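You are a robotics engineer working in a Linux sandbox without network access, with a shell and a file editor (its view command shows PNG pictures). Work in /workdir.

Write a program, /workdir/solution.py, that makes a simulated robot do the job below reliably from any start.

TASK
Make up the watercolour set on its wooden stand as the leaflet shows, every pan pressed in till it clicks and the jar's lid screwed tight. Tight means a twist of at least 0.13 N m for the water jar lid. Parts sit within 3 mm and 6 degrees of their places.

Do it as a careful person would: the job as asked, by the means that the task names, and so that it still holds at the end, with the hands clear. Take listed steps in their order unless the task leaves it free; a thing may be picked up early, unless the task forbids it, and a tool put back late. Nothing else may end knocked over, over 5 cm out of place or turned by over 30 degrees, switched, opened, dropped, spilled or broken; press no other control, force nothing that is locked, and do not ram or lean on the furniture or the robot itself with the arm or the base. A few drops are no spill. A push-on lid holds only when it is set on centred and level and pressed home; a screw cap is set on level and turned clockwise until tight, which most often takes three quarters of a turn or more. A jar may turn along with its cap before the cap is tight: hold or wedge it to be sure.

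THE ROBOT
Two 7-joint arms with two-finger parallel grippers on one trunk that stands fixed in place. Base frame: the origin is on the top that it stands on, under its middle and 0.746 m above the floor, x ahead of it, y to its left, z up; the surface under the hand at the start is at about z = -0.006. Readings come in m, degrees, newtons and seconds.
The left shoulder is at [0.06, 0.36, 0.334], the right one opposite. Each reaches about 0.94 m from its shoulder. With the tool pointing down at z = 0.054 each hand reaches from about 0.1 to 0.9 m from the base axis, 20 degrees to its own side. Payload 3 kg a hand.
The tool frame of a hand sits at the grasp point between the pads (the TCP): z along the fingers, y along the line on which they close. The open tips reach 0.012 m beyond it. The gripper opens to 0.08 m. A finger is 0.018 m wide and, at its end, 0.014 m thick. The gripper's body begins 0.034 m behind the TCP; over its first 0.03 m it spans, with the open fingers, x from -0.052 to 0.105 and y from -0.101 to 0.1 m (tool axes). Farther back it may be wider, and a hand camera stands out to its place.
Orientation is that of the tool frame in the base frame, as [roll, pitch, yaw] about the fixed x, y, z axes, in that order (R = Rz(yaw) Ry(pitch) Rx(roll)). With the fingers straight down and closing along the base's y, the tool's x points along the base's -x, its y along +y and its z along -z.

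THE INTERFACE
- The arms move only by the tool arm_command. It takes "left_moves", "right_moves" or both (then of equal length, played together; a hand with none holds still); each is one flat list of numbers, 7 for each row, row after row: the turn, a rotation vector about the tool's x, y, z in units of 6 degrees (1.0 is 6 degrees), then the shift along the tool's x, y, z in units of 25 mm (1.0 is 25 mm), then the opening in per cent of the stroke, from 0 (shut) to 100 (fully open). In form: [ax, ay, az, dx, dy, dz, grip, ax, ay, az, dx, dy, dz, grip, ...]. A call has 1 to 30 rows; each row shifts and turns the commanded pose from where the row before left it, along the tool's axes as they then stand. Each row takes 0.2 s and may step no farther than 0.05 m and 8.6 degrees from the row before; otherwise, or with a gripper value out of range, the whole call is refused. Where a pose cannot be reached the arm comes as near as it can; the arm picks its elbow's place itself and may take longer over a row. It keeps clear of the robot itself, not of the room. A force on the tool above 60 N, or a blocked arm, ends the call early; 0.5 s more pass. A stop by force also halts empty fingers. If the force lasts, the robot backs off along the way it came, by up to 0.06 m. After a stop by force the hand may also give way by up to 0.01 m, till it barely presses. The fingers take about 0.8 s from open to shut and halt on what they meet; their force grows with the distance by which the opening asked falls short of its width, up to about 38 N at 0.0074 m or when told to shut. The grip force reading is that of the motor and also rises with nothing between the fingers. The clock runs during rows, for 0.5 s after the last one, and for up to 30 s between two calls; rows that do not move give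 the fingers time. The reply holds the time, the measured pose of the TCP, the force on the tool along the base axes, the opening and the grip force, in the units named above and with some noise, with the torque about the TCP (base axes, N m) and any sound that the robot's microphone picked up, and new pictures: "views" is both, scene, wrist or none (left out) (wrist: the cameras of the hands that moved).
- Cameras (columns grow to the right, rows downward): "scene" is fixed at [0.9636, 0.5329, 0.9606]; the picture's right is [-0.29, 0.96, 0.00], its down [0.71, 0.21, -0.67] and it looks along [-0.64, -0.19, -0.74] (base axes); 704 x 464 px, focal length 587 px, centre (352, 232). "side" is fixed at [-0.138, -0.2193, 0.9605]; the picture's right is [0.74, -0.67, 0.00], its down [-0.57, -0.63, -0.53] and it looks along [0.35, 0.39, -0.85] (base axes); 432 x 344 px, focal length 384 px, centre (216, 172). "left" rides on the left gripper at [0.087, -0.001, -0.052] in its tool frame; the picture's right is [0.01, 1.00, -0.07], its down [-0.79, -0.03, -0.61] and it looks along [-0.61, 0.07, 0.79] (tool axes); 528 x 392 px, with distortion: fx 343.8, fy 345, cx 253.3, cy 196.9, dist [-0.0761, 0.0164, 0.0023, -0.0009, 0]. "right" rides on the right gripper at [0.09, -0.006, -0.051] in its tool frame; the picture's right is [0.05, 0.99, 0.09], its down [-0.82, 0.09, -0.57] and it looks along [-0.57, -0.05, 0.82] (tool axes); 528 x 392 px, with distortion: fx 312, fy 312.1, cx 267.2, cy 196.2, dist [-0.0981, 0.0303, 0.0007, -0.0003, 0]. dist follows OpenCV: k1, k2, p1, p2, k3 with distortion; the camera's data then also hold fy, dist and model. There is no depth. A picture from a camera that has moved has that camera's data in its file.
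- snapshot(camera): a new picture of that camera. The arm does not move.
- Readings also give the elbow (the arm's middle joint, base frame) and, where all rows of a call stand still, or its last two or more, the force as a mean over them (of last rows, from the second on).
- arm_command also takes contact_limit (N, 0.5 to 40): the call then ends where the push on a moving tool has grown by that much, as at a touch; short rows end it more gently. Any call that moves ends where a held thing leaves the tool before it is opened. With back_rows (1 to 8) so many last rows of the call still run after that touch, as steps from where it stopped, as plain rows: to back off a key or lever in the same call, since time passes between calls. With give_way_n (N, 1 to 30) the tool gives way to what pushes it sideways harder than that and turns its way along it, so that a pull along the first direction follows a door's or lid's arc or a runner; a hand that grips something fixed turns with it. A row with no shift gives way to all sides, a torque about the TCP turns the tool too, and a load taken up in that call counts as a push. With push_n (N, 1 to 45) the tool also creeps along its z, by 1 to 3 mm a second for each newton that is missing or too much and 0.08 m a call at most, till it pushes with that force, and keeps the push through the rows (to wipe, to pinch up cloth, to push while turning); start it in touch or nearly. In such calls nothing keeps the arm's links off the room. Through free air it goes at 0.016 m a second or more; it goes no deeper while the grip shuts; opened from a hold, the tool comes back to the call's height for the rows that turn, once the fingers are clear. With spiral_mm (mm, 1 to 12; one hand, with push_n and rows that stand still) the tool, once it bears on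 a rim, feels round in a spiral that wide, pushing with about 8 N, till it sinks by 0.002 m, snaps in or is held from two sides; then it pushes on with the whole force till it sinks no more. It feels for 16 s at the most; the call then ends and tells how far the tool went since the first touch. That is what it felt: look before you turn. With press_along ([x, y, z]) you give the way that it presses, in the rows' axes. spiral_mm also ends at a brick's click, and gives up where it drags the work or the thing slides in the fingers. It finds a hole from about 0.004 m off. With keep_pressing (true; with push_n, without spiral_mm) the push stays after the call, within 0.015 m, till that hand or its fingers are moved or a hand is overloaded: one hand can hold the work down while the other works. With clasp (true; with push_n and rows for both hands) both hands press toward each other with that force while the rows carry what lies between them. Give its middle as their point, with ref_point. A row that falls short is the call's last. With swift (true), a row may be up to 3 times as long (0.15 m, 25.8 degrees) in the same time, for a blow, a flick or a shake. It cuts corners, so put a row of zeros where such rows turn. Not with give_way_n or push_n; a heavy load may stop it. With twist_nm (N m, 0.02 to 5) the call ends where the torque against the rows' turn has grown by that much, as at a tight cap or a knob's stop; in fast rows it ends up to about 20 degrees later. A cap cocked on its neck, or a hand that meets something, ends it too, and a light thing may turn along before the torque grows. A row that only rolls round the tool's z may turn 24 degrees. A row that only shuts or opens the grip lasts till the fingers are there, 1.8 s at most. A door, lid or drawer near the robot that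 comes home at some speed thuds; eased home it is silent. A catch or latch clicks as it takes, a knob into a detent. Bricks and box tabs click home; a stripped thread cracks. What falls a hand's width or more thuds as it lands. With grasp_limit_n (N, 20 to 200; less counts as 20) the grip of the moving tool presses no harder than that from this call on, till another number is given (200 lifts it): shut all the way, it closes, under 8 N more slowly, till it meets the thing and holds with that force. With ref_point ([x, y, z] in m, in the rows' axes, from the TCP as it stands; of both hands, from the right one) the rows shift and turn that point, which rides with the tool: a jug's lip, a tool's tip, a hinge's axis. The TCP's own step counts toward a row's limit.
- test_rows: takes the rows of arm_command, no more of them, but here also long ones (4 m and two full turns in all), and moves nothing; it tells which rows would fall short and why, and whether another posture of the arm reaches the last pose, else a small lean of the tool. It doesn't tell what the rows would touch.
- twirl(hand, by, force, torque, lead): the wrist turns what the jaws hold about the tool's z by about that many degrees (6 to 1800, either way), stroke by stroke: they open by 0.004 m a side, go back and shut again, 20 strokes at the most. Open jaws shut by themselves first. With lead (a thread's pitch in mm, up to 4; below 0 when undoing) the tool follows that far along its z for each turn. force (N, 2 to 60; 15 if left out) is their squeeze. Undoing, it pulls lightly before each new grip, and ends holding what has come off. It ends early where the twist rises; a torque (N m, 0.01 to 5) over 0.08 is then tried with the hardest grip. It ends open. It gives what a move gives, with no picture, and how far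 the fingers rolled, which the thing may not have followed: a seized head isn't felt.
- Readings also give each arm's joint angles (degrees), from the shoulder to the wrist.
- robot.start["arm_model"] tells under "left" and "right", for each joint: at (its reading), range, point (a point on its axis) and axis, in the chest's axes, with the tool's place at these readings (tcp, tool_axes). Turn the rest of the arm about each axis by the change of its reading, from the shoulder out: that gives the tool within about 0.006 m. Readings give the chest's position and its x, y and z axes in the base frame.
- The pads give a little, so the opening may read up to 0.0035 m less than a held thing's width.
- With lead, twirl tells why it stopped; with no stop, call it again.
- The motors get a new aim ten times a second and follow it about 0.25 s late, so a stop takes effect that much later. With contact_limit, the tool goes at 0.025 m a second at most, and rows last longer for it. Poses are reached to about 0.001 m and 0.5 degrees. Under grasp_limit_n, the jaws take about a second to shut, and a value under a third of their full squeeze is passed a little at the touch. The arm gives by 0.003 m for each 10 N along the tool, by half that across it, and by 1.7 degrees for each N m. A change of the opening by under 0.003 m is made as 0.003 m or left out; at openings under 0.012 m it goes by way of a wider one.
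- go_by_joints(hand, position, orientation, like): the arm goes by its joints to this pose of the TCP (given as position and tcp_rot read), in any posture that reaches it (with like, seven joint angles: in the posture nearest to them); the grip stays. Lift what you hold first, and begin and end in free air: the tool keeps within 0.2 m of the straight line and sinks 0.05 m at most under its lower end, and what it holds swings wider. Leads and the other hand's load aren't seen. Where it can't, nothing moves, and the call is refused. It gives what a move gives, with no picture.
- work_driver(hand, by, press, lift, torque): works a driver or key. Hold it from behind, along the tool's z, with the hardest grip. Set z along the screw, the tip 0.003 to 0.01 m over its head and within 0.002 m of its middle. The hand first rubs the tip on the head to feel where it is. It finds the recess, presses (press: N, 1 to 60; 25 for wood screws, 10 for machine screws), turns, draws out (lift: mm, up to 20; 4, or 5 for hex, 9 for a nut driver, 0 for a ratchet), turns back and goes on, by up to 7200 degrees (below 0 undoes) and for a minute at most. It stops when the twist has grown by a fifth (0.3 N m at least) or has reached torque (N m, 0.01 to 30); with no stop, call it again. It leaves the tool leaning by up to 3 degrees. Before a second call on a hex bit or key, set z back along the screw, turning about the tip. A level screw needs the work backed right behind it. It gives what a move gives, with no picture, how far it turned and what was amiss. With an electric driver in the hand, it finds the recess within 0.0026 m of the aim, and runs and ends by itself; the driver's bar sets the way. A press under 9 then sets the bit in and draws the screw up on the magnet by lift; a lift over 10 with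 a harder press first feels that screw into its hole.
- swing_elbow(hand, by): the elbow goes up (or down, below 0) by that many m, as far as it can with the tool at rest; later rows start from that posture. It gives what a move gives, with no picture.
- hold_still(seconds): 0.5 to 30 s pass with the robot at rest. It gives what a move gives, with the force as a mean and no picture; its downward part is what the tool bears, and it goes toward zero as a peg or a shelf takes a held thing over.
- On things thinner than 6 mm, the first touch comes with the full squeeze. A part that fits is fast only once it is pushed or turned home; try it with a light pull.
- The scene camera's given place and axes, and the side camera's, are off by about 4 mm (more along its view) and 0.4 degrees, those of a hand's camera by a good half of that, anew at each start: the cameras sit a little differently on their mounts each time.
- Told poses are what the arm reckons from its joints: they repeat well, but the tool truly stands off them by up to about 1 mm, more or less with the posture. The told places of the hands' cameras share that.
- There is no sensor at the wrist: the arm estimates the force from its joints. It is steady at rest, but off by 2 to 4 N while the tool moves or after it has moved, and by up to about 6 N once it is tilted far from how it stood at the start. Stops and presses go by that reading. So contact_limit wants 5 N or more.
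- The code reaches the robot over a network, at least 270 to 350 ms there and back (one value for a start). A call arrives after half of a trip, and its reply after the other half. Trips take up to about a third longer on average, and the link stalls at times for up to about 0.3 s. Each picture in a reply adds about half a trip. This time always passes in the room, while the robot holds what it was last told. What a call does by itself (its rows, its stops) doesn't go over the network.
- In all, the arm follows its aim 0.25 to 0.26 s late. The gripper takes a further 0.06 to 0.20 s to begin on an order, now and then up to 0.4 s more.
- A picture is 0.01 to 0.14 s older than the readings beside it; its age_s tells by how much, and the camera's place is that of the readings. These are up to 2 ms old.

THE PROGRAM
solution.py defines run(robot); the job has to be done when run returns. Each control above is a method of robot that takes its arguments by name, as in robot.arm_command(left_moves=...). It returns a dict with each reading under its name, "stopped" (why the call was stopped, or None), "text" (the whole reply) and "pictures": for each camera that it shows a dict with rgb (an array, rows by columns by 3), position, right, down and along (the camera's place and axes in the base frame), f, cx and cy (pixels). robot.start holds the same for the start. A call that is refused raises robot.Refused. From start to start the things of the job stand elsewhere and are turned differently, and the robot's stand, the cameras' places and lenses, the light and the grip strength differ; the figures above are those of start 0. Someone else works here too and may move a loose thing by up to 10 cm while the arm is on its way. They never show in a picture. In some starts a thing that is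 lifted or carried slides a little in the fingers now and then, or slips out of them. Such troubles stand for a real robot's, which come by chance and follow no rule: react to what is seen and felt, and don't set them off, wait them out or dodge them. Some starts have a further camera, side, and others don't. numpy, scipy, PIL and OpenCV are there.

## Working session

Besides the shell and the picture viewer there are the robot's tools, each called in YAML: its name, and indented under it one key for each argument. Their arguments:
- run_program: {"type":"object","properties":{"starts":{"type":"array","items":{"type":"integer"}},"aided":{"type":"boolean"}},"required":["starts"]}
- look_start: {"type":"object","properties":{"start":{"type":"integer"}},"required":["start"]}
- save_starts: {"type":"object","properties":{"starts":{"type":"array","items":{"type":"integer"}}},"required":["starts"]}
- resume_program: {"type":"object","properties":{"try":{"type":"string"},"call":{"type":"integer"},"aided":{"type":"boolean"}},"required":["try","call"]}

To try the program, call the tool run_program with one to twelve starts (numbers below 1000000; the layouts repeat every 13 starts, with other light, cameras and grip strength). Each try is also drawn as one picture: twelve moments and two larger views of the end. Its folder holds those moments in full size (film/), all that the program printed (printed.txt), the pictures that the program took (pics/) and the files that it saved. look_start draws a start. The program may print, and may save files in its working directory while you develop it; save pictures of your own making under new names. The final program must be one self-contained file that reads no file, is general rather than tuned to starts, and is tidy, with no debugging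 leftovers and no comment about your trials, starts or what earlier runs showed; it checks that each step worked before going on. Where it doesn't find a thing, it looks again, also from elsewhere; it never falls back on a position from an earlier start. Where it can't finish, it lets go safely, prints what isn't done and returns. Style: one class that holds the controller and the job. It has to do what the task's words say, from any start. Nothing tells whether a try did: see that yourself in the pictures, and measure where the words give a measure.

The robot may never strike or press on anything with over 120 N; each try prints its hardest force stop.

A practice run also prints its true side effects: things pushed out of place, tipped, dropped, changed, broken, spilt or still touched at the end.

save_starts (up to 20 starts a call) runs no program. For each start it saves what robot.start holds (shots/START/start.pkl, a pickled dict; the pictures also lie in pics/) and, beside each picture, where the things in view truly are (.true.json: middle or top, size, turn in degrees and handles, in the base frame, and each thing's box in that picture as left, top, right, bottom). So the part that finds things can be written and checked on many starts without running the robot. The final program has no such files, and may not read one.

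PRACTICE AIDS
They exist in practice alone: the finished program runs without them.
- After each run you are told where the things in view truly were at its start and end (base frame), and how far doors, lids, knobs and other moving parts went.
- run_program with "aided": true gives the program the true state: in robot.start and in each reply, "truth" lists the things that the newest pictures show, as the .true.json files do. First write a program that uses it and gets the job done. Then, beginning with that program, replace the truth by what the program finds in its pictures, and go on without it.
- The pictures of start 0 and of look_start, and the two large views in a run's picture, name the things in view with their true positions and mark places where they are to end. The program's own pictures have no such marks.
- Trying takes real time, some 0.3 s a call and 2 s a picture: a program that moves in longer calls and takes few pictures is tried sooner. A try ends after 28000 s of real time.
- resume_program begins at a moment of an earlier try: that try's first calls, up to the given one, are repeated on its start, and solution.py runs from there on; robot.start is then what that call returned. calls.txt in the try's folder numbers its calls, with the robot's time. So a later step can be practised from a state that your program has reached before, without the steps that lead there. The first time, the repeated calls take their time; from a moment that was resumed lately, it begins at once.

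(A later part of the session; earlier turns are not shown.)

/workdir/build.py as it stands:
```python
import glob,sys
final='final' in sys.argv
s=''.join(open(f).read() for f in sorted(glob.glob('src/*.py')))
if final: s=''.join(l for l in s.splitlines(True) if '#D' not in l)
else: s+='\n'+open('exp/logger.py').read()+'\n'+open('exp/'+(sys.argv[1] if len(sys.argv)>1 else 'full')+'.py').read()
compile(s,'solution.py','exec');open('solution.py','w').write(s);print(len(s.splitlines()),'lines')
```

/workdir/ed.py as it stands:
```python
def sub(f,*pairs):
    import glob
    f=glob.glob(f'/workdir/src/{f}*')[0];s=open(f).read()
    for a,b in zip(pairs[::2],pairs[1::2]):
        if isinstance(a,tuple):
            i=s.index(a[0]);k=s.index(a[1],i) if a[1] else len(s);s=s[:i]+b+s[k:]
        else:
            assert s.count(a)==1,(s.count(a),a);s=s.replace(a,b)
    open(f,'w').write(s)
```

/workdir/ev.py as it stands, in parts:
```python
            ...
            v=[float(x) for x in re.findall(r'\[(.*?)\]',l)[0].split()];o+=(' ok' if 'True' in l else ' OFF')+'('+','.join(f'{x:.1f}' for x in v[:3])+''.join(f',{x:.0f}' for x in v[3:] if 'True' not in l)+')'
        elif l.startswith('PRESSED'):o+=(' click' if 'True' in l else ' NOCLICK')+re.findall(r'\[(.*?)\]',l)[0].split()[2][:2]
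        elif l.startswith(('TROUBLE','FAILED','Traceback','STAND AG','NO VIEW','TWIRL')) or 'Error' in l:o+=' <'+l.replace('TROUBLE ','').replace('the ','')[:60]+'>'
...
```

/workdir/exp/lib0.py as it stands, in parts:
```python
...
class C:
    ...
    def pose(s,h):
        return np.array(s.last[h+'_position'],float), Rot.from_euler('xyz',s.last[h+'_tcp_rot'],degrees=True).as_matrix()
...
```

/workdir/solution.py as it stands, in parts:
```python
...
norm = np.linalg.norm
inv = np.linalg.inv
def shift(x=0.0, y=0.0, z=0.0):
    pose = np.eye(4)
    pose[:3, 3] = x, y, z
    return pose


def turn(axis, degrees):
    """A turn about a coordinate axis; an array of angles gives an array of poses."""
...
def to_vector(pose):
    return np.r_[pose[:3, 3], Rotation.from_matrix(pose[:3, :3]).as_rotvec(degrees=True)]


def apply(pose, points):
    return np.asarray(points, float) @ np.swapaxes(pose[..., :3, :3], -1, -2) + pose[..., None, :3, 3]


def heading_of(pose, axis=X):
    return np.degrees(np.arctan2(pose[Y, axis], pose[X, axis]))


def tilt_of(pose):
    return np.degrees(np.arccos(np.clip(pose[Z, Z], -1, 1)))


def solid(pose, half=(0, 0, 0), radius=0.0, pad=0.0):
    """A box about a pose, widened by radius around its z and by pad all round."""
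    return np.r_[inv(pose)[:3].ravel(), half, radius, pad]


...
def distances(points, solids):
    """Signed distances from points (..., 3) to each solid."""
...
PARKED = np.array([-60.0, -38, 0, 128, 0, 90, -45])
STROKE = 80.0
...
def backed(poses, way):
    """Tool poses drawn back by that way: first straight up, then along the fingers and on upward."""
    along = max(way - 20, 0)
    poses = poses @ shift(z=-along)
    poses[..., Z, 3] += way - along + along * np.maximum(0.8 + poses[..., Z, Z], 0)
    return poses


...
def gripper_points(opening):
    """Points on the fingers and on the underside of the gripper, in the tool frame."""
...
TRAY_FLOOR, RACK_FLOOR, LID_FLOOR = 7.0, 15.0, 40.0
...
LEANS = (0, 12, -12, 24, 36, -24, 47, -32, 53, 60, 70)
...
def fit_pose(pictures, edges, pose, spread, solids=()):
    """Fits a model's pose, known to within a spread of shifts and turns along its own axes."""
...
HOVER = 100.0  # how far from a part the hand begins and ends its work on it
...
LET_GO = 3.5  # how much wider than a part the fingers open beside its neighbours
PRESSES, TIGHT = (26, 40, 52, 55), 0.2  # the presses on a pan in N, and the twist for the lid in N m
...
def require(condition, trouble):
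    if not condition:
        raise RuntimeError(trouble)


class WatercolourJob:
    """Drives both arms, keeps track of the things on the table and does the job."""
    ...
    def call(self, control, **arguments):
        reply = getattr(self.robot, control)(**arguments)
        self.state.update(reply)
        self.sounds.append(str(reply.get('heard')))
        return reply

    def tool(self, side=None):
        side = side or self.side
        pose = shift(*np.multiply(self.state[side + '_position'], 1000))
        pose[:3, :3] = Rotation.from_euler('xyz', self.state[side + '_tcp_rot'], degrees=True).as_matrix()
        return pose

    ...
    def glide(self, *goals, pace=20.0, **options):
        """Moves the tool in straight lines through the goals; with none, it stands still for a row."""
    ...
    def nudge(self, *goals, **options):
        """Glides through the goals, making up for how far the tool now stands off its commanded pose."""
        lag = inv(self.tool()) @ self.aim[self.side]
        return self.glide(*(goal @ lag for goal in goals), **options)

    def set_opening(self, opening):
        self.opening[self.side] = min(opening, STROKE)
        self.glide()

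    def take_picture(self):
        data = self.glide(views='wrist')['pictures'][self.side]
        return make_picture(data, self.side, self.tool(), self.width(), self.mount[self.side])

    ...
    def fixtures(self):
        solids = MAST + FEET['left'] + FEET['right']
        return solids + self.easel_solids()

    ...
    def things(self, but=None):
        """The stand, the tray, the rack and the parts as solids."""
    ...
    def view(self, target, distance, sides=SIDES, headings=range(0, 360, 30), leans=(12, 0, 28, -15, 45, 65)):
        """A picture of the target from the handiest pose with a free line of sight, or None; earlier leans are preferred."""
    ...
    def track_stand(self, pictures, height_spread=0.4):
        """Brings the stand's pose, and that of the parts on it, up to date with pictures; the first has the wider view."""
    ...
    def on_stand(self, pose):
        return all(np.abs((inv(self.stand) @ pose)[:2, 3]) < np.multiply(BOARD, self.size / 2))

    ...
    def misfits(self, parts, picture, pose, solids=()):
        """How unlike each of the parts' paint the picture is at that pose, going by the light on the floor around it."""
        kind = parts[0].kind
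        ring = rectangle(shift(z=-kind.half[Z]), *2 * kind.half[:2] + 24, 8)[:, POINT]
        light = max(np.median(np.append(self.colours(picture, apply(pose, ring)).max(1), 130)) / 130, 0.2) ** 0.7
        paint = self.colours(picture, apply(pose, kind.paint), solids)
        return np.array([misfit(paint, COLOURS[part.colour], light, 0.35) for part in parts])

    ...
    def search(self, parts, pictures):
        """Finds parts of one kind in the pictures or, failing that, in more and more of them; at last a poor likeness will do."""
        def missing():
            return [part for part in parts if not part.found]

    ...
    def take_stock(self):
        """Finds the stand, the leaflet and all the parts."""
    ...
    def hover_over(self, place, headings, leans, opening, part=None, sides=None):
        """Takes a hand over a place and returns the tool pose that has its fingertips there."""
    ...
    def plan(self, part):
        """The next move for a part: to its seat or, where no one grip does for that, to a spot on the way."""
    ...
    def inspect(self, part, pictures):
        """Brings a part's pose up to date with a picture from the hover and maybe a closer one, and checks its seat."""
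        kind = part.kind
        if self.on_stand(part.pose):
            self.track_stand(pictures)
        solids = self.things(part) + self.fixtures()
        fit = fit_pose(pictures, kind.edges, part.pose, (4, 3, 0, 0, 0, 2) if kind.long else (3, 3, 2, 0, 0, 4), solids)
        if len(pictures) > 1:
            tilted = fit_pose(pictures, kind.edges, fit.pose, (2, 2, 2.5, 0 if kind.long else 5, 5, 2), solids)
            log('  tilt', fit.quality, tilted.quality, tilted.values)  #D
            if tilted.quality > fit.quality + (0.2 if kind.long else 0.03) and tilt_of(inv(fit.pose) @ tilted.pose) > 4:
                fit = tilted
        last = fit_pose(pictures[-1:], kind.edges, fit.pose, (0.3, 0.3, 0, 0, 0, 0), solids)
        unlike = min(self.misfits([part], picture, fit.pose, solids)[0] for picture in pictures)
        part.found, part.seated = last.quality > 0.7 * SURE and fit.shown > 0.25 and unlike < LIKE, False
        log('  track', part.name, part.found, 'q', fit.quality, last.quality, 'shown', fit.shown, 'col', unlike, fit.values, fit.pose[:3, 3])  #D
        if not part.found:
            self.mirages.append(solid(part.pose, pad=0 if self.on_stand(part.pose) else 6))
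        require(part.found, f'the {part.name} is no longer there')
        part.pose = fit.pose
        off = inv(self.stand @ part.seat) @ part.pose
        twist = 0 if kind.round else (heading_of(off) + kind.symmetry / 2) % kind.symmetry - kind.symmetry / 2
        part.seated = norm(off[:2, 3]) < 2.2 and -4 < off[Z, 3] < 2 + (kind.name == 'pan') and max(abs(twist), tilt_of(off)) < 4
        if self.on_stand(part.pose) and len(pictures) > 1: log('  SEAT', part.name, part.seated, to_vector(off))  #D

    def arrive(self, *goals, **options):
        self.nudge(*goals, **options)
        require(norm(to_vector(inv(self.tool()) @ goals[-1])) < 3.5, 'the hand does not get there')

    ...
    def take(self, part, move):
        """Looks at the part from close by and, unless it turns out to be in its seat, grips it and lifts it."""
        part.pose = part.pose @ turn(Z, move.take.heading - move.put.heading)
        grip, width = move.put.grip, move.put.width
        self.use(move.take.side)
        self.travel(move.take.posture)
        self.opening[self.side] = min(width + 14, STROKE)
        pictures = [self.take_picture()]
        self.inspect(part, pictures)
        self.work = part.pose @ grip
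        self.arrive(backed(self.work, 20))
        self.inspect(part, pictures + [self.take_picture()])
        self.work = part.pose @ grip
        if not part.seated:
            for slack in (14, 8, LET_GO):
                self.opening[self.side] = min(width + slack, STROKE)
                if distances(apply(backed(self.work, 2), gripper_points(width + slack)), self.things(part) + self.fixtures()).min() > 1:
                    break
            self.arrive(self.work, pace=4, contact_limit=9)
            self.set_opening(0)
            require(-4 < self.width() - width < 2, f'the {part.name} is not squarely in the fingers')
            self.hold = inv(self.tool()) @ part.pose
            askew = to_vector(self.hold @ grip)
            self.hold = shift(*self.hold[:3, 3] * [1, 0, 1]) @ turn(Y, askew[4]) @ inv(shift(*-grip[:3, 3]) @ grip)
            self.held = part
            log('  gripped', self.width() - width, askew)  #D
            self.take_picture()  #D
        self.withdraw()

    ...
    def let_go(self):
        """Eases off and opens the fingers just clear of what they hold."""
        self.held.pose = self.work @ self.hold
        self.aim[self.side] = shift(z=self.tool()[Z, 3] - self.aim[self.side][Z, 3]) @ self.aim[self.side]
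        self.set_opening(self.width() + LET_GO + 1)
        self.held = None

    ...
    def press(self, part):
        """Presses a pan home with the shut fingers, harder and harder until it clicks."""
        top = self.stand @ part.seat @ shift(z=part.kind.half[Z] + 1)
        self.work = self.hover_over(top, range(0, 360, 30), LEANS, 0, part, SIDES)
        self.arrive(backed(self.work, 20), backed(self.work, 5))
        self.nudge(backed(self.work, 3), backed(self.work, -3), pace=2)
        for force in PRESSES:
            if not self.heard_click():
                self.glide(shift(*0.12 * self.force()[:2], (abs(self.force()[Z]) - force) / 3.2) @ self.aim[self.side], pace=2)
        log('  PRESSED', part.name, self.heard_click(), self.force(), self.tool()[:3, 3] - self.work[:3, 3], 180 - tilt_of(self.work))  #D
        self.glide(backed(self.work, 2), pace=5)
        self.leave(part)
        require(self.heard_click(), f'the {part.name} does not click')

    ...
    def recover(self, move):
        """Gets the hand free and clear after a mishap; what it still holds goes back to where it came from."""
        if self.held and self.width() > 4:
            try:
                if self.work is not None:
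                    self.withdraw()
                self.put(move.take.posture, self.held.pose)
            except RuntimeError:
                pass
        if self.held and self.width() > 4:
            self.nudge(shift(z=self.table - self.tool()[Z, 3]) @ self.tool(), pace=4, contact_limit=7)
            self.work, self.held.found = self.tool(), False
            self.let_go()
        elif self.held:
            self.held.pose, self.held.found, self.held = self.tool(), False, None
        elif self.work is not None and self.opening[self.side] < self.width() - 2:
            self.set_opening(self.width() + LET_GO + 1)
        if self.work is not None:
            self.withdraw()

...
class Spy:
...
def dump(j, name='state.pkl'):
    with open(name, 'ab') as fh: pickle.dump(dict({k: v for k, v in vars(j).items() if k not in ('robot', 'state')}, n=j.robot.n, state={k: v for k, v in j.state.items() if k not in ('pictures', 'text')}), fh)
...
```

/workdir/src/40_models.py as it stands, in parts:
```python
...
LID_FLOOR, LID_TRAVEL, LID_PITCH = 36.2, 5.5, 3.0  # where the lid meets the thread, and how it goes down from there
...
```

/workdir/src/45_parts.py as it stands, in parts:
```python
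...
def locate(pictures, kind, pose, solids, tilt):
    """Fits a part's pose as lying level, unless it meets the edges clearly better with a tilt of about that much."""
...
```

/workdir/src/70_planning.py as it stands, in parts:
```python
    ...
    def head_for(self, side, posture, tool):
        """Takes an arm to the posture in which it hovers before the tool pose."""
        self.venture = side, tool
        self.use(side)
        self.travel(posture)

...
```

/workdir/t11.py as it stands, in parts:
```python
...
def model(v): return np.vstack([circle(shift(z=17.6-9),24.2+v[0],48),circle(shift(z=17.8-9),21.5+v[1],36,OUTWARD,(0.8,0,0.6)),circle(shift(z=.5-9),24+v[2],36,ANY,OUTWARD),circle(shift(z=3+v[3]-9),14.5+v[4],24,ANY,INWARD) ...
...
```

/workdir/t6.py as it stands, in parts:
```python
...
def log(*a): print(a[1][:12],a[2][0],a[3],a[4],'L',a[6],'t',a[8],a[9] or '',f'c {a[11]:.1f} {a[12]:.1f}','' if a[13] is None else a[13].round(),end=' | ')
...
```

View /workdir/start0/pics/000_scene.png

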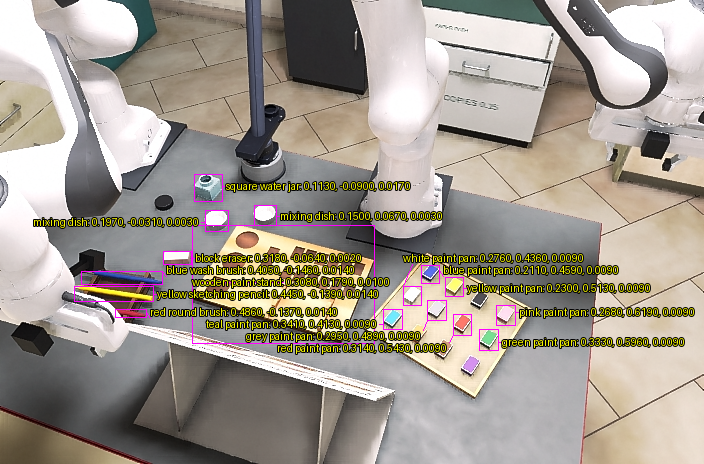

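```bash
cd /workdir && ls runs && ls runs/014_start12 && python ev.py runs/014_start12 runs/014_start9 runs/014_start4 && cut -c1-330 runs/017_start12/log.txt | head -50
```

```text
002_start1
003_start1
004_start1
005_start1
006_start0
006_start2
006_start5
006_start8
008_start3
008_start8
009_start10
009_start11
009_start12
009_start21
009_start4
009_start6
009_start7
009_start9
010_start1
010_start11
010_start4
011_start10
012_start10
013_start0
013_start10
013_start12
013_start2
013_start7
013_start8
013_start9
014_start12
014_start4
014_start9
015_start12
016_start12
017_start12
calls.txt
film
film.png
log.txt
pics
printed.txt
shots.pkl
solution.py
state.pkl
== runs/014_start12

#63 164s ink eraser r36 g-3.04 i0.33 OFF(-1.1,0.5,-0.7,0,5,-0)
#83 201s ink eraser r12 OFF(-1.1,0.6,-0.7,0,5,0) g-3.04 i0.18 ok(0.9,0.6,0.4)
#102 233s white dish r47 g-1.49 i-0.4 ok(0.2,-0.2,-0.7)
#121 268s white dish r53 <hand does not get there>
#125 279s white dish l-32 <hand does not get there>
#131 295s white dish l-32 <hand does not get there>
#135 304s white dish r53 <hand does not get there>
#141 322s white dish r53 <hand does not get there>
#145 332s white dish l-32 <hand does not get there>
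#151 347s white dish l-32 <hand does not get there>
#155 357s white dish r53 <hand does not get there>
#161 375s white dish r53 <hand does not get there>
#165 385s white dish l-32 <hand does not get there> <FAILED white dish could not be fitted>
#171 401s t blue jar r36 VIA g-0.2 i0.35 OFF(-51.8,-37.6,5.2,0,-0,-0)
#190 446s t blue jar r0 OFF(-51.5,-37.5,5.6,0,-0,90) g-0.7 i0.2 ok(-0.3,0.1,0.1)
#209 484s low pencil l-12 g-1.53 i0.05 ok(0.4,0.2,0.0)
#230 526s wash brush l-12 g-1.53 i-0.0 ok(-0.6,-0.1,0.0)
#249 561s ound brush r0 g-1.53 i-0.2 ok(0.2,-0.7,0.0)
#271 600s black lid r24 g-1.97 i-2.1 ok(-0.6,-0.6,-3.4) OFF(-0.2,-0.3,-9.3,-0,0,-0)
#306 740s black lid r0 OFF(-0.0,-0.6,-9.0,-0,0,36) g-1.67 i-1.7 OFF(-0.9,0.4,-4.0,-0,0,0)
#325 775s black lid r0 OFF(-0.6,0.3,-4.0,-0,0,36) g-1.47 i-1.3 OFF(-0.1,-0.1,-4.1,-0,-0,-0)
#344 809s black lid r0 OFF(0.1,0.0,-4.2,-0,-0,36) g-0.97 i-1.7 OFF(-0.7,-1.0,-4.4,0,-0,0)
#363 844s black lid r0 OFF(-0.7,-1.1,-4.3,0,-0,36) g-0.77 i-2.1 ok(-0.5,-0.2,-3.9) OFF(-1.1,0.4,-6.9,-0,9,0)
#398 1004s black lid r0 OFF(-1.3,0.3,-6.7,-3,8,-36) g-1.97 i-1.7 OFF(-0.6,0.8,-4.2,-0,0,0)
#417 1037s black lid r0 OFF(-0.6,0.7,-4.2,-0,0,54) g-1.47 i-1.6 ok(-0.6,0.1,-4.0) OFF(0.7,0.1,-8.9,0,-0,-0)
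#452 1149s black lid r0 OFF(1.2,0.1,-8.6,0,-0,36) g-1.67 i-1.4 OFF(-1.0,-0.9,-4.1,-0,0,-0)
#471 1182s black lid r0 OFF(-1.2,-1.0,-4.2,-0,0,-54) g-1.67 i-1.7 ok(0.8,0.2,-4.0) ok(0.3,1.5,-3.9) END 1336
== runs/014_start9

#65 169s ink eraser r36 g-1.77 i0.2 ok(-0.6,0.2,0.2)
#85 205s white dish r47 g-2.66 i3.55 i-0.9 ok(0.6,-0.5,-0.7)
#106 243s white dish r53 g-2.66 i1.72 ok(0.5,-0.3,-0.8)
#125 278s t blue jar r53 g-0.34 i0.17 ok(0.4,-0.5,0.3)
#144 316s low pencil r-12 g-1.48 i-0.3 ok(0.6,-0.0,-0.0)
#165 354s wash brush r-12 g-1.48 i0. ok(0.2,0.4,0.0)
#184 388s ound brush r0 g-1.48 i-0.3 ok(-0.1,-0.4,0.0)
#205 423s black lid r24 g-0.92 i-1.6 OFF(0.6,-0.7,-4.2,-0,-0,-0)
#224 458s black lid r24 OFF(0.5,-0.6,-4.7,0,-0,-36) g-1.22 i0.37 ok(0.4,0.1,0.9) OFF(-4.7,2.3,-0.6,0,-0,-0)
#261 597s black lid l-12 OFF(-0.0,-0.2,-9.9,0,-0,-36) g-1.42 i-0.9 OFF(0.4,0.9,-4.2,-0,0,0)
#280 631s black lid l0 OFF(1.1,1.1,-4.4,0,0,-90) g-1.22 i-2.0 OFF(0.5,-0.1,-4.0,-0,0,0)
#299 668s black lid l0 OFF(0.8,-0.2,-4.3,-0,0,0) g-1.22 i-1.6 OFF(0.3,-0.2,-4.1,0,0,0)
#318 700s black lid l0 ok(0.0,-0.2,-3.9) OFF(-9.2,-0.6,-3.8,0,0,0)
#339 812s black lid l0 OFF(-9.8,-0.5,-4.6,0,0,162) g-1.42 <STAND AGAIN 0.4 336 [0.48 -0.2 0.27 0. 0. -0.16]> <STAND AGAIN 0.46 494 [-0.09 0.04 0.04 0. 0. 0.01]> i-2.0 OFF(0.5,-0.9,-7.1,6,1,0)
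#359 854s black lid l-12 OFF(0.2,-0.7,-7.2,6,-1,36) g-0.92 i-1.5 OFF(0.6,-0.8,-4.6,-0,0,0)
#378 888s black lid l0 OFF(1.0,-1.0,-4.6,-0,0,54) g-0.92 <STAND AGAIN 0.36 357 [0.36 -0.04 0.17 0. 0. 0.03]> <STAND AGAIN 0.44 551 [0.02 -0.04 0.13 0. 0. -0.01]> i-1.3 OFF(-0.1,-0.9,-10.3,0,-0,-0)
#397 924s black lid l0 OFF(0.2,-0.4,-9.7,0,-0,54) g-0.92 <STAND AGAIN 0.38 357 [0.34 -0.09 0.37 0. 0. -0.06]> <STAND AGAIN 0.43 553 [-0.01 0.11 0.11 0. 0. -0.02]> i-1.8 OFF(0.8,0.7,-4.3,0,0,0) <FAILED black lid could not be fitted> END 959
== runs/014_start4

#60 154s ink eraser l0 g-3.76 i-0.1 ok(0.2,0.1,0.2)
#79 190s white dish l-12 g-1.9 i-0.5 ok(-0.3,0.2,-0.2)
#98 228s white dish l0 g-1.9 i-0.3 ok(0.1,0.2,-0.3)
#117 265s t blue jar l0 g-0.29 DROP <arm was stopped on its way> <a jar is not to be seen> <a jar is not to be seen> <a jar is not to be seen> <a jar is not to be seen> <a jar is not to be seen> <a jar is not to be seen> <a jar is not to be seen> <a jar is not to be seen> <a jar is not to be seen> <FAILED light blue jar could not be fitted>
#1088 2833s low pencil r0 g-1.52 i0.41 ok(-0.2,0.2,0.0)
#1110 2876s wash brush r0 g-1.52 i0.47 ok(-0.4,0.6,0.0)
#1131 2913s ound brush r0 g-1.52 i0.35 ok(-0.5,0.3,0.0)
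#1152 2951s black lid r12 g-1.04 i-1.3 <black lid is no longer there> found[388, -14, 25] c6
#1175 2994s black lid r0 OFF(-0.3,1.5,-47.7,0,0,-18) g-1.04 i-1.8 <black lid is no longer there> found[387, -13, 25] c7
#1198 3035s black lid r0 OFF(-0.7,0.3,-47.5,0,0,-18) g-1.54 i-0.9 <black lid is no longer there> found[388, -13, 25] c6
#1221 3077s black lid r0 OFF(1.1,1.4,-47.7,0,0,-18) g-1.84 i-1.6 <black lid is no longer there> found[388, -12, 24] c7
#1244 3118s black lid r0 OFF(-0.7,0.9,-46.8,0,0,-18) g-2.14 i-1.6 <black lid is no longer there> found[388, -14, 25] c7
#1267 3159s black lid r0 OFF(0.7,1.1,-47.5,0,0,-18) g-1.34 i-1.8 <black lid is no longer there> found[387, -12, 25] c5
#1290 3201s black lid r0 OFF(-1.2,0.2,-47.6,0,0,-18) g-1.34 i-2.1 <black lid is no longer there> found[391, -15, 25] c8
#1313 3242s black lid r0 OFF(4.0,3.9,-43.3,9,-8,-18) <hand does not get there>
#1319 3257s black lid r12 OFF(2.5,2.2,-45.0,13,-1,-90) g-1.34 i-1.4 <black lid is no longer there> found[386, -15, 25] c7
#1342 3299s black lid r0 OFF(0.9,-0.3,-47.7,0,0,0) g-1.34 i-2.7 <black lid is no longer there> <FAILED black lid could not be fitted> END 3333
  #299 671s/290 arm_c r [ 413.6 -204.4   62.6] [-180.    0.  150.] F [-2.  0.  3.] w 55.9  
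  #300 672s/291 arm_c r [ 413.6 -204.2   62.6] [-180.    0.  150.] F [-2.  0.  3.] w 55.9 {'views': 'wrist'} 
STAND 0.94 [-0.32  0.16  0.24  0.    0.    0.06]
  #301 680s/301 twirl r [ 413.9 -204.5   62.2] [-180.    0.   90.] F [-1. -1.  3.] w 58.9 {'by': 60, 'force': 20, 'torque': 0.2, 'lead': 3} {'fingers rolled': 60.0, 'strokes': 1}
  #302 682s/303 arm_c r [ 412.6 -205.3   63.2] [-180.   -0.  150.] F [-1.  0.  2.] w 55.9  
  #303 690s/313 twirl r [ 412.8 -205.3   62.8] [180.  -0.  90.] F [-0.  0.  3.] w 59.8 {'by': 60, 'force': 20, 'torque': 0.2, 'lead': 3} {'fingers rolled': 60.0, 'strokes': 1}
  #304 693s/314 arm_c r [ 412.9 -204.8   61.4] [-180.    0.  150.] F [-1.  1.  1.] w 55.9  
  #305 700s/324 twirl r [ 413.4 -204.4   61. ] [-180.    0.   90.] F [-0.  0.  2.] w 58.9 {'by': 60, 'force': 20, 'torque': 0.2, 'lead': 3} {'fingers rolled': 60.0, 'strokes': 1}
  #306 703s/326 arm_c r [ 413.3 -204.6   60.7] [-180.    0.  150.] F [0. 1. 3.] w 55.9  
  #307 710s/336 twirl r [ 413.6 -204.7   60.2] [-180.    0.   90.] F [-2. -1.  3.] w 58.9 {'by': 60, 'force': 20, 'torque': 0.2, 'lead': 3} {'fingers rolled': 60.0, 'strokes': 1}
  #308 713s/338 arm_c r [ 413.2 -204.9   59.8] [-180.    0.  150.] F [ 0. -1.  2.] w 55.9  
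  #309 720s/348 twirl r [ 413.3 -204.6   59.5] [180.   0.  90.] F [-0.  1.  1.] w 58.9 {'by': 60, 'force': 20, 'torque': 0.2, 'lead': 3} {'fingers rolled': 60.0, 'strokes': 1}
  #310 723s/350 arm_c r [ 413.4 -204.5   59.7] [180.   0. 150.] F [ 0. -0.  1.] w 55.9  
  #311 730s/360 twirl r [ 413.3 -204.6   59.2] [180.   0.  90.] F [-1. -1.  2.] w 59.8 {'by': 60, 'force': 20, 'torque': 0.2, 'lead': 3} {'fingers rolled': 60.0, 'strokes': 1}
  #312 733s/362 arm_c r [ 412.9 -204.5   59. ] [180.  -0. 150.] F [-1.  2.  1.] w 55.9  
  #313 740s/372 twirl r [ 413.6 -204.5   58.7] [180.  -0.  90.] F [-1. -1.  1.] w 60. {'by': 60, 'force': 20, 'torque': 0.2, 'lead': 3} {'fingers rolled': 60.0, 'strokes': 1}
  #314 743s/374 arm_c r [ 412.9 -204.6   58.7] [180.  -0. 150.] F [-2.  0.  2.] w 55.9  
  #315 750s/382 twirl r [ 413.4 -204.5   58.3] [-180.    0.   90.] F [-1. -0.  1.] w 60. {'by': 60, 'force': 20, 'torque': 0.2, 'lead': 3} {'fingers rolled': 60.0, 'strokes': 1}
  #316 753s/384 arm_c r [ 413.3 -204.6   58.2] [-180.    0.  150.] F [-2. -1.  2.] w 55.9  
  #317 767s/400 twirl r [ 413.3 -204.5   57.8] [-180.    0.  116.] F [0. 1. 2.] w 59.3 {'by': 60, 'force': 20, 'torque': 0.2, 'lead': 3} {'stopped': 'the twist at the wrist rose to the torque asked for', 'fingers rolled': 22.0, 'strokes': 2}
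  #318 769s/401 arm_c r [ 412.9 -203.9   58.2] [180.   0. 150.] F [-3. -2.  3.] w 56.4  
  #319 770s/402 arm_c r [ 412.8 -204.    58.2] [180.   0. 150.] F [-3. -2.  3.] w 56.4 {'views': 'wrist'} 
STAND 1. [-0.12  0.62  0.14  0.    0.   -0.25]
  #320 772s/405 arm_c r [ 412.8 -203.9   58.2] [180.   0. 150.] F [-3. -2.  3.] w 38.6  
  #321 773s/407 arm_c r [ 412.8 -204.    58.2] [180.   0. 150.] F [-3. -2.  3.] w 38.6  
  #322 776s/411 arm_c r [ 412.5 -204.3   58.2] [-180.   -0.  149.] F [-5. -1.  4.] w 38.6  
  #323 778s/416 arm_c r [ 412.7 -204.3   58.3] [-180.   -0.  148.] F [-5. -1.  4.] w 38.6  
  #324 780s/421 arm_c r [ 413.7 -204.4   58.2] [-180.   -0.  146.] F [-2. -0.  4.] w 38.6  
  #325 783s/426 arm_c r [ 413.4 -204.5   58.2] [-180.   -0.  145.] F [-2. -1.  4.] w 38.6  
  #326 786s/431 arm_c r [ 413.4 -204.3   58.2] [-180.    0.  143.] F [-1.  0.  3.] w 38.6  
  #327 788s/435 arm_c r [ 412.8 -204.3   58.2] [-180.    0.  142.] F [-2.  0.  3.] w 38.6  
  #328 791s/440 arm_c r [ 413.1 -204.2   58.2] [-180.    0.  140.] F [-2.  0.  2.] w 38.6  
  #329 793s/444 arm_c r [ 412.5 -204.3   58.2] [-180.    0.  139.] F [-3.  0.  2.] w 38.6  
  #330 796s/449 arm_c r [ 413.6 -204.6   58.3] [-180.   -0.  137.] F [-3.  1.  2.] w 38.6  
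  #331 798s/453 arm_c r [ 413.3 -204.6   58.3] [-180.   -0.  136.] F [-2.  0.  2.] w 38.6  
  #332 801s/457 arm_c r [ 413.2 -204.5   58.3] [-180.   -0.  135.] F [-2. -1.  2.] w 38.6  
  #333 803s/462 arm_c r [ 412.6 -204.6   58.3] [180.  -0. 133.] F [-2. -0.  2.] w 38.6  
  #334 806s/466 arm_c r [ 412.3 -204.5   58.3] [-180.   -0.  132.] F [-3. -0.  2.] w 38.6  
  #335 808s/471 arm_c r [ 413.3 -204.7   58.2] [-180.   -0.  129.] F [-3.  1.  3.] w 38.6  
RAMP [(0.0, 0.0), (0.2, 1.4), (0.57, 2.1), (0.53, 4.0), (0.7, 4.8), (0.27, 7.1), (0.72, 7.9), (0.36, 9.8), (0.59, 11.0), (0.41, 12.9), (0.81, 13.7), (0.79, 15.5), (0.53, 17.2), (0.85, 18.7), (0.47, 20.7)] {'None'}
  #336 811s/475 arm_c r [ 413.3 -204.7   58.1] [-180.   -0.  129.] F [-2.  0.  3.] w 55.7  
  #337 813s/476 arm_c r [ 413.2 -204.4   57.9] [-180.   -0.  150.] F [-0. -1.  3.] w 55.7  
  #338 814s/477 arm_c r [ 413.2 -204.5   57.9] [-180.   -0.  150.] F [-0. -1.  3.] w 55.7 {'views': 'wrist'} 
STAND 0.09 [-3.33 -1.87 -0.04  0.    0.    0.4 ]
  #339 816s/479 arm_c r [ 413.2 -204.5   57.9] [-180.   -0.  150.] F [ 0. -1.  3.] w 39.6  
  #340 817s/480 arm_c r [ 413.2 -204.5   57.9] [-180.   -0.  150.] F [ 0. -1.  3.] w 39.6  
  #341 819s/483 arm_c r [ 413.1 -204.7   57.9] [-180.   -0.  149.] F [ 0. -2.  4.] w 39.6  
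  #342 822s/486 arm_c r [ 413.  -204.7   57.9] [-180.   -0.  148.] F [ 0. -2.  3.] w 39.6  
  #343 824s/490 arm_c r [ 413.  -204.6   57.9] [-180.   -0.  147.] F [ 1. -1.  4.] w 39.8  
  #344 827s/494 arm_c r [ 413.  -204.6   57.9] [-180.   -0.  145.] F [ 1. -1.  3.] w 39.8  
```

```bash
cd /workdir && cat > src/80_work.py <<'EOF'

    # ------------------------------------------------------------ handling

    def offset(self, part):
        """The part's pose as seen from its seat."""
        return inv(self.stand @ part.seat) @ part.pose

    def sits(self, part):
        """Whether the part lies in its seat, fast or not."""
        kind, off = part.kind, self.offset(part)
        aside, rise = norm(off[:2, 3]), off[Z, 3] + np.abs(off[Z, :2]) @ kind.half[:2] / 2
        twist = (heading_of(off) + kind.symmetry / 2) % kind.symmetry - kind.symmetry / 2
        if kind.fallen or part.cocked or tilt_of(off) > 7 or (abs(twist) > 4 and not kind.round):
            return False
        if kind.name == 'lid':
            return aside < 3.5 and -LID_TRAVEL - 3 < rise < 3
        return aside < 2.2 and -4 < rise < 2 + CLICK_DEPTH * (kind.name == 'pan')

    def inspect(self, part, pictures):
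        """Brings a part's pose up to date with a picture from above it and maybe a closer one, and checks its seat."""
        kind = part.kind
        if self.on_stand(part.pose):
            self.track_stand(pictures)
        solids = self.things(part) + self.fixtures()
        fit = locate(pictures, kind, part.pose, solids, 6 * (len(pictures) > 1 or tilt_of(part.pose) > 4))
        last = fit_pose(pictures[-1:], kind.edges, fit.pose, (0.3, 0.3, 0, 0, 0, 0), solids)
        unlike = min(self.misfits([part], kind, picture, fit.pose, solids)[0] for picture in pictures)
        part.found, part.seated = last.quality > 0.7 * SURE and fit.shown > 0.25 and unlike < LIKE, False
        log('  track', part.name, part.found, 'q', fit.quality, last.quality, 'shown', fit.shown, 'col', unlike, fit.values, fit.pose[:3, 3])  #D
        if not part.found:
            part.mirages.append(solid(part.pose, pad=0 if self.on_stand(part.pose) else 10))
            raise RuntimeError(f'the {part.name} is no longer there')
        part.pose = fit.pose
        part.seated = self.sits(part)
        if self.on_stand(part.pose) and len(pictures) > 1: log('  SEAT', part.name, part.seated, to_vector(self.offset(part)))  #D

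    def arrive(self, *goals, **options):
        self.nudge(*goals, **options)
        require(norm(to_vector(inv(self.tool()) @ goals[-1])) < 3.5, 'the hand does not get there')

    def withdraw(self):
        """Draws the hand back from its work, going on where a slip stops it."""
        for _ in range(3 * (self.work is not None)):
            ways = (20, HOVER) if self.tool()[Z, 3] < self.work[Z, 3] + 20 else (HOVER,)
            if not self.glide(*(backed(self.work, way) for way in ways))['stopped']:
                break
        self.work = None

    def check_held(self):
        require(abs(self.width() - self.girth) < 3, f'the {self.held.name} slipped out of the grip')

    def take(self, part, move):
        """Looks at the part from close by and, unless it turns out to be in its seat, grips it and lifts it."""
        part.pose = part.pose @ turn(Z, move.take.heading - move.put.heading)
        grip, width = move.put.grip, move.put.width
        self.head_for(move.take.side, move.take.posture, part.pose @ grip)
        self.opening[self.side] = min(width + 14, STROKE)
        pictures = [self.take_picture()]
        self.inspect(part, pictures)
        self.work = part.pose @ grip
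        self.arrive(backed(self.work, 20))
        self.inspect(part, pictures + [self.take_picture()])
        self.work = part.pose @ grip
        if not part.seated:
            others = self.things(part) + self.fixtures()
            for slack in (14, 8, LET_GO):
                self.opening[self.side] = min(width + slack, STROKE)
                if distances(apply(backed(self.work, 2), gripper_points(width + slack)), others).min() > 1:
                    break
            self.arrive(self.work, pace=4, contact_limit=9)
            self.set_opening(0)
            require(-5 < self.width() - width < 2, f'the {part.name} is not squarely in the fingers')
            hold = inv(self.tool()) @ part.pose
            pitch = to_vector(hold @ grip)[4]  # the shut fingers have squared the part up in all other respects
            self.hold = shift(*hold[:3, 3] * [1, 0, 1]) @ turn(Y, pitch) @ inv(shift(*-grip[:3, 3]) @ grip)
            self.held, self.girth = part, self.width()
            log('  gripped', self.width() - width, to_vector(hold @ grip), part.name, to_vector(self.hold))  #D
            self.take_picture()  #D
        self.withdraw()

    def put(self, grip, spot):
        """Carries what is held to a spot, or else to its seat, lined up by sight; lowers it until it bears and lets go."""
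        part = self.held

        def goal():
            return (self.stand @ part.seat if spot is None else spot) @ inv(self.hold)

        self.check_held()
        self.head_for(self.side, grip.posture, goal())
        pictures = []
        for ways in ((HOVER, 20), ()):
            self.check_held()
            if spot is None:
                pictures.append(self.take_picture())
                self.track_stand(pictures)
            self.work = goal()
            if ways:
                self.arrive(*(backed(self.work, way) for way in ways))
        leeway = 2.2 + CLICK_DEPTH * (part.kind.name == 'pan') + grip.hold.short
        for aside in WIGGLES:
            aim = shift(*apply(turn(Z, heading_of(self.work, Y) - 90), [(*aside, 0)])[0]) @ self.work
            self.nudge(backed(aim, 8), pace=4, contact_limit=7)
            self.nudge(backed(aim, 7), backed(aim, -1.5), pace=1.2, contact_limit=7)
            self.check_held()
            log('  INSERT', part.name, aside, self.tool()[:3, 3] - self.work[:3, 3], self.force())  #D
            if spot is not None or self.tool()[Z, 3] - self.work[Z, 3] < leeway:
                break
        self.let_go()

    def let_go(self):
        """Eases off and opens the fingers just clear of what they hold."""
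        self.held.pose = self.work @ self.hold
        self.aim[self.side] = shift(z=self.tool()[Z, 3] - self.aim[self.side][Z, 3]) @ self.aim[self.side]
        self.set_opening(self.width() + LET_GO + 1)
        self.held = None

    def heard_click(self):
        return any('snap' in sound or 'click' in sound for sound in self.sounds)

    def leave(self, part):
        """Draws the hand back from a part, and inspects that on the way unless it has clicked home or been tipped over."""
        self.glide(backed(self.work, 20), pace=8)
        if part.kind.name == 'pan' and self.sits(part) and self.heard_click():
            part.seated = part.fast = True
        elif tilt_of(part.pose) > 45:
            part.found = False
        else:
            self.opening[self.side] = min(self.opening[self.side] + 24, STROKE)
            close = self.take_picture()
            self.withdraw()
            self.inspect(part, [self.take_picture(), close])
        self.withdraw()

    def press(self, part):
        """Presses a pan home with the shut fingers, harder and harder until it clicks."""
        self.work = self.hover_over(self.stand @ part.seat @ shift(z=part.kind.half[Z] + CLICK_DEPTH), LEANS, 0, part)
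        self.arrive(backed(self.work, 20), backed(self.work, 5))
        self.nudge(backed(self.work, 3), backed(self.work, -3), pace=2)
        for force in PRESSES:
            if not self.heard_click():
                aside, deeper = 0.4 * GIVE * self.force()[:2], GIVE * (force - abs(self.force()[Z]))
                self.glide(shift(*aside, -deeper) @ self.aim[self.side], pace=2)
        log('  PRESSED', part.name, self.heard_click(), self.force(), self.tool()[:3, 3] - self.work[:3, 3], 180 - tilt_of(self.work))  #D
        self.glide(backed(self.work, 2), pace=5)
        self.leave(part)
        require(part.fast, f'the {part.name} does not click')

    def tighten(self, part):
        """Screws the lid down on the jar, which its square well keeps from turning, until the twist has risen twice."""
        kind, travel = part.kind, LID_TRAVEL * self.size
        sunk = np.clip(-self.offset(part)[Z, 3], 0, travel)
        place = self.stand @ part.seat @ shift(z=kind.holds[0].tips - kind.half[Z] - sunk)
        self.work = self.hover_over(place, [0], 2 * kind.half[X] + 14, part, sweep=(0, 35, 75))
        top = shift(z=sunk) @ self.work
        self.arrive(backed(self.work, 20))
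        self.arrive(self.work, pace=4, contact_limit=9)
        rises = 0
        for _ in range(40):
            stroke = 60 if sunk < travel - 1 else 25
            reply = self.call('twirl', hand=self.side, by=stroke, force=20, torque=TIGHT, lead=LID_PITCH)
            sunk += LID_PITCH * reply.get('fingers rolled', 0) / 360
            rises = rises + 1 if 'twist' in str(reply['stopped']) else 0
            self.aim[self.side], self.work = self.tool(), shift(z=-min(sunk, travel)) @ top
            self.glide(self.work)
            if rises == 2:
                break
        log('TWIRL', rises, sunk, travel)  #D
        self.leave(part)
        part.fast = rises == 2 and part.seated and max(sunk, -self.offset(part)[Z, 3]) > 0.6 * travel
        if not part.fast:
            part.cocked, part.seated = True, False
            raise RuntimeError(f'the {part.name} does not screw down')

    def recover(self, move):
        """Gets the hand free and clear after a mishap; what it still holds goes back to where it came from."""
        self.glide()
        if self.held and self.width() > 4 and move:
            with suppress(RuntimeError):
                self.withdraw()
                self.girth = self.width()
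                self.put(move.take, self.held.pose)
            self.glide()
        if self.held and self.width() > 4:
            self.nudge(shift(z=self.table - self.tool()[Z, 3]) @ self.tool(), pace=4, contact_limit=7)
            self.work, self.held.found = self.tool(), False
            self.let_go()
        elif self.held:
            self.held.pose, self.held.found, self.held = self.tool(), False, None
        elif self.opening[self.side] == 0 and self.width() > 4:
            self.set_opening(self.width() + LET_GO + 1)
        self.withdraw()

    # ------------------------------------------------------------ the order of work

    def attempt(self, part):
        """Moves a part once and makes it fast if it is then in its seat; the way that leads to a mishap is noted."""
        move = self.venture = None
        part.tries += 1
        self.sounds.clear()
        dump(self)  #D
        try:
            if not part.found:
                self.search([part], [])
            if not part.seated:
                move = self.plan(part)
                self.take(part, move)
            if self.held:
                self.put(move.put, move.put.spot)
                self.leave(part)
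            if part.seated and not part.fast:
                (self.press if part.kind.name == 'pan' else self.tighten)(part)
        except RuntimeError as trouble:
            log('TROUBLE', trouble)  #D
            print(f'Setback: {trouble}.')
            self.balked += [self.venture] if self.venture else []
            self.recover(move)
            if part.kind.round:
                part.pose = part.pose @ turn(Z, 7)  # offers the grips between those that were weighed
            if not self.venture:
                part.found = part.seated = False

    def finish(self, parts):
        """Works at the parts until all are fast in their seats: first lost ones, then those on the stand, awkward ones last."""
        while left := [part for part in parts if not (part.seated and part.fast)]:
            part = min(left, key=lambda part: (part.tries >= TRIES, part.found, not self.on_stand(part.pose), part.tries // 3))
            require(part.tries < TRIES, f'the {part.name} cannot be fitted')
            self.attempt(part)

    def look_over(self, parts):
        """Checks that those of the parts that lie loose in their seats still do."""
        for long in (False, True):
            group = [part for part in parts if part.kind.name != 'pan' and part.kind.long == long]
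            picture = group and self.view(np.mean([part.pose[:3, 3] for part in group], 0), 220)
            for part in group if picture else []:
                with suppress(RuntimeError):
                    self.inspect(part, [picture])
                log('  OVER', part.name, part.seated, to_vector(self.offset(part)))  #D

    def run(self):
        try:
            self.take_stock()
            for step in sorted({part.step for part in self.parts}):
                due = [part for part in self.parts if part.step <= step]
                self.finish(due)
                self.look_over(due)
                self.finish(due)
            print('The watercolour set is made up.')
        except Exception as trouble:
            log(traceback.format_exc())  #D
            left = [part.name for part in self.parts if not (part.seated and part.fast)]
            print(f'Stopped, because {trouble}. Not done: {", ".join(left) or "the whole set"}.')
        with suppress(RuntimeError):
            self.recover(None)
            self.travel(PARKED)
        dump(self)  #D


def run(robot):
    WatercolourJob(robot).run()
EOF
python - <<'EOF'
from ed import sub
sub('10','from itertools import islice','from contextlib import suppress\nfrom itertools import islice')
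sub('40','TRAY_FLOOR, RACK_FLOOR = 7.0, 15.0','TRAY_FLOOR, RACK_FLOOR = 7.0, 15.0\nCLICK_DEPTH = 1.0  # how far a pan sinks as it clicks')
sub('50',"LIKE, SURE = 16.0","""GIVE = 0.31  # how far the arm gives for each newton
WIGGLES = ((0, 0), (1, 0), (-1, 0), (0, 0.8), (0, -0.8), (2.2, 0), (-2.2, 0), (0, 0))  # where a part feels for its seat
TRIES = 12  # how often a part is worked on at the most
LIKE, SURE = 16.0""",
"        self.mirages = []  # places at which a part seemed to be, but was not\n","",
"        self.balked = []  # the hands and tool poses with which something went wrong\n","        self.venture = None  # the hand and the tool pose that it last set out for\n        self.balked = []  # the ventures in which something went wrong\n",
"        self.held = self.hold = None  # the part in the fingers and its pose in the tool frame","        self.held = self.hold = self.girth = None  # the part in the fingers, its pose in the tool frame and its width",
"        reply = getattr(self.robot, control)(**arguments)\n","""        try:
            reply = getattr(self.robot, control)(**arguments)
        except self.robot.Refused as refusal:
            raise RuntimeError(f'{control} is refused ({refusal})') from refusal
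""",
"                except self.robot.Refused:\n                    refused","                except RuntimeError:\n                    refused")
sub('60',"""found=False, seated=False, fast=False,
                                     moves=0, setbacks=0))""","""found=False, seated=False, cocked=False,
                                     fast=model.name not in ('pan', 'lid'), tries=0, mirages=[]))""",
"solids + self.mirages)","solids + parts[0].mirages[:-1])",
"""        if missing():
            raise LookupError(f'the {missing()[0].name} is not to be seen')""","""        for part in missing():
            part.tries, part.mirages = part.tries + TRIES // 2, []
            raise RuntimeError(f'the {part.name} is not to be seen')""")
EOF
cat > exp/full.py <<'EOF'
def run(robot):
    WatercolourJob(Spy(robot)).run()
EOF
python - <<'EOF'
s=open('/workdir/ev.py').read()
s=s.replace("        elif l.startswith('PRESSED')","        elif l.startswith('OVER') and 'False' in l:o+=' <'+l[:70]+'>'\n        elif l.startswith('PRESSED')")
open('/workdir/ev.py','w').write(s)
EOF
python build.py full && python -m pyflakes solution.py 2>&1 | head; grep -n "mirages\|setbacks\|\.moves\|\.done\|LookupError" src/*.py; cat bench.py t6.py t16.py
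```

```text
1666 lines
python3.13: No module named pyflakes
src/60_looking.py:150:                                     fast=model.name not in ('pan', 'lid'), tries=0, mirages=[]))
src/60_looking.py:207:            if (distances(pose[:3, 3], solids + parts[0].mirages[:-1]).min() < -4
src/60_looking.py:274:            part.tries, part.mirages = part.tries + TRIES // 2, []
src/80_work.py:31:            part.mirages.append(solid(part.pose, pad=0 if self.on_stand(part.pose) else 10))
"""true/false lead costs per kind; caches into v/bench_RUN.pkl"""
from dev import *
from chk import true_parts
import sys,dev
dev.log=lambda *a:0
K={'pan':PAN,'eraser':ERASER,'dish':DISH,'jar':JAR,'lid':LID,'pencil':PENCIL}
def fresh(r):
    j=job(r,0);j.balked=[];j.supports=[];j.rails=[];j.mirages=[]
    for p in j.parts:
        k=STICKS[p.colour] if p.kind.long else PALE_PAN if p.name in('white pan','pink pan') else K[p.kind.name]
        p.model=k;p.kind=resized(k,j.size);p.name=p.colour+' '+k.name
    return j
def one(a):
    r,names=a;j=fresh(r);P=[p for p in load(r,j.mount) if p.n and p.n<=j.n];T=true_parts(int(r.split('start')[1]))
    T.append(('black lid',j.parts[-1].pose.copy()))
    for p in j.parts:p.found=False
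    J=[p for p in j.parts if p.model is JAR][0]
    out=[]
    for m in (PENCIL, WASH_BRUSH, ROUND_BRUSH, JAR, DISH, ERASER, LID, PAN, PALE_PAN):
        name=m.name
        if name not in names: continue
        parts=[p for p in j.parts if p.model is m];tt=[(n,t) for n,t in T if n.endswith(name)]
        J.found=m is LID
        def sees(p): return any(norm(t[:3,3]-p.eye[:3,3])<350 and is_free(p,project(p,t[None,:3,3]))[0] for n,t in tt)
        for k,pic in enumerate(P[:6]+sorted([p for p in P[6:] if sees(p)],key=lambda p:norm(project(p,np.mean([t[None,:3,3] for n,t in tt],0))[0]-(264,160)))[:1]):
            for f in j.leads(parts,pic):
                for p,c in zip(parts,f.costs):
                    if np.isfinite(c):
                        d=min((to_vector(inv(t)@f.pose) for n,t in tt if n==p.name),key=lambda d:norm(d[:3]))
                        out.append(dict(run=r,n=pic.n,far=k<6,name=p.name,cost=c,q=f.quality,shown=f.shown,d=d,pose=f.pose,dist=norm(f.pose[:3,3]-pic.eye[:3,3])))
    return out
if __name__=='__main__':
    from multiprocessing import Pool
    names=sys.argv[1].split(',');runs=[r.split('/')[-1] for r in sys.argv[2:]]
    R=sum(Pool(2).map(one,[(r,names) for r in runs],1),[]);pickle.dump(R,open('v/bench.pkl','wb'))
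    for r in runs:
        o=[]
        for name in dict.fromkeys(x['name'] for x in R):
            s=name.split()[0 if 'pan' in name else -2 if 'brush' in name else -1][:5];bad=False
            for far in (1,0):
                L=[x for x in R if x['run']==r and x['name']==name and x['far']==far];long='brush' in name or 'pencil' in name
                near=lambda x:norm(x['d'][:2]/((12,1) if long else 1))<9
                ok=lambda x:near(x) and (not long or abs(x['d'][5])<10)
                t=min((x['cost'] for x in L if ok(x)),default=99);f=min((x['cost'] for x in L if not near(x)),default=99)
                s+=f' {t:.0f}/{f:.0f}'.replace('99','-');bad|=t>f-3 or (t>10 and not far)
                if long and not far:
                    s+=f"({min((x['cost'] for x in L if near(x) and not ok(x)),default=99):.0f})"
                    if t<99:s+=f"x{[x for x in L if x['cost']==t][0]['d'][0]:.0f}"
            if bad or 'pan' not in name:o.append(s)
        print(r[:3],r[9:],' | '.join(o))
from dev import *
import dev,sys,time
from bench import fresh,true_parts
def log(*a): print(a[1][:12],a[2][0],a[3],a[4],'L',a[6],'t',a[8],a[9] or '',f'c {a[11]:.1f} {a[12]:.1f}','' if a[13] is None else a[13].round(),end=' | ')
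dev.log=log
K={'pan':PAN,'eraser':ERASER,'dish':DISH,'jar':JAR,'lid':LID,'pencil':PENCIL,'brush':WASH_BRUSH,'wash brush':WASH_BRUSH,'round brush':ROUND_BRUSH}
for r in sys.argv[1:]:
    r=r.split('/')[-1];j=fresh(r);print('\n==',r);T=true_parts(int(r.split('start')[1]))
    for p in j.parts:
        c=[t for n,t in T if n==p.name]
        if c and (p.kind.long or norm(c[0][:3,3]-p.pose[:3,3])>5 and p.kind.name=='pan'):p.pose=c[0]
        p.pose[2,3]=j.table+p.kind.floor+p.kind.half[2]
    tray,ts=j.support_of([p for p in j.parts if p.kind.name=='pan'],(35,35))
    rack,rs=j.support_of([p for p in j.parts if p.kind.long],(55,20));j.supports=[ts,rs]
    j.rails=[solid(rack @ shift(x * j.size, z=-15), (5, 65, 20)) for x in (-50, 50)]
    j.bare_spots=[np.r_[p.pose[:2,3],j.table] for p in j.parts if not p.kind.floor]+[tray[:3,3]]
    for k,p in enumerate(j.parts):
        for _ in range(3):
            t=time.time()
            dev.log=lambda *a: log(*a) if a[11]+a[12]>5.5 or a[13] is not None or a[9] else 0
            try:m=j.plan(p)
            except RuntimeError as e: print('\n!!',e,len(j.grips_at(p,p.pose)),len(j.grips_at(p,j.stand@p.seat,True)));break
            j.side=m.take.side
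            if time.time()-t>8:print('slow',round(time.time()-t),end=' ')
            if m.spot is None:break
            p.pose=m.spot
        p.pose=j.stand@p.seat
# offline search with recorded pictures standing in for new views
from bench import *
import dev
dev.log=lambda *a:print(*[np.round(x,1) if isinstance(x,(np.ndarray,float)) else x for x in a])
r=sys.argv[1];j=fresh(r);P=[p for p in load(r,j.mount) if p.n and p.n<=j.n]
for p in j.parts:p.found=False
j.view=lambda t,d,*a:min(P[6:],key=lambda p:norm(project(p,t[None])[0]-(264,160))+abs(norm(t-p.eye[:3,3])-d)/3)
for m in (DISH,PAN,PALE_PAN): j.search([p for p in j.parts if p.model is m],P[:6])
```

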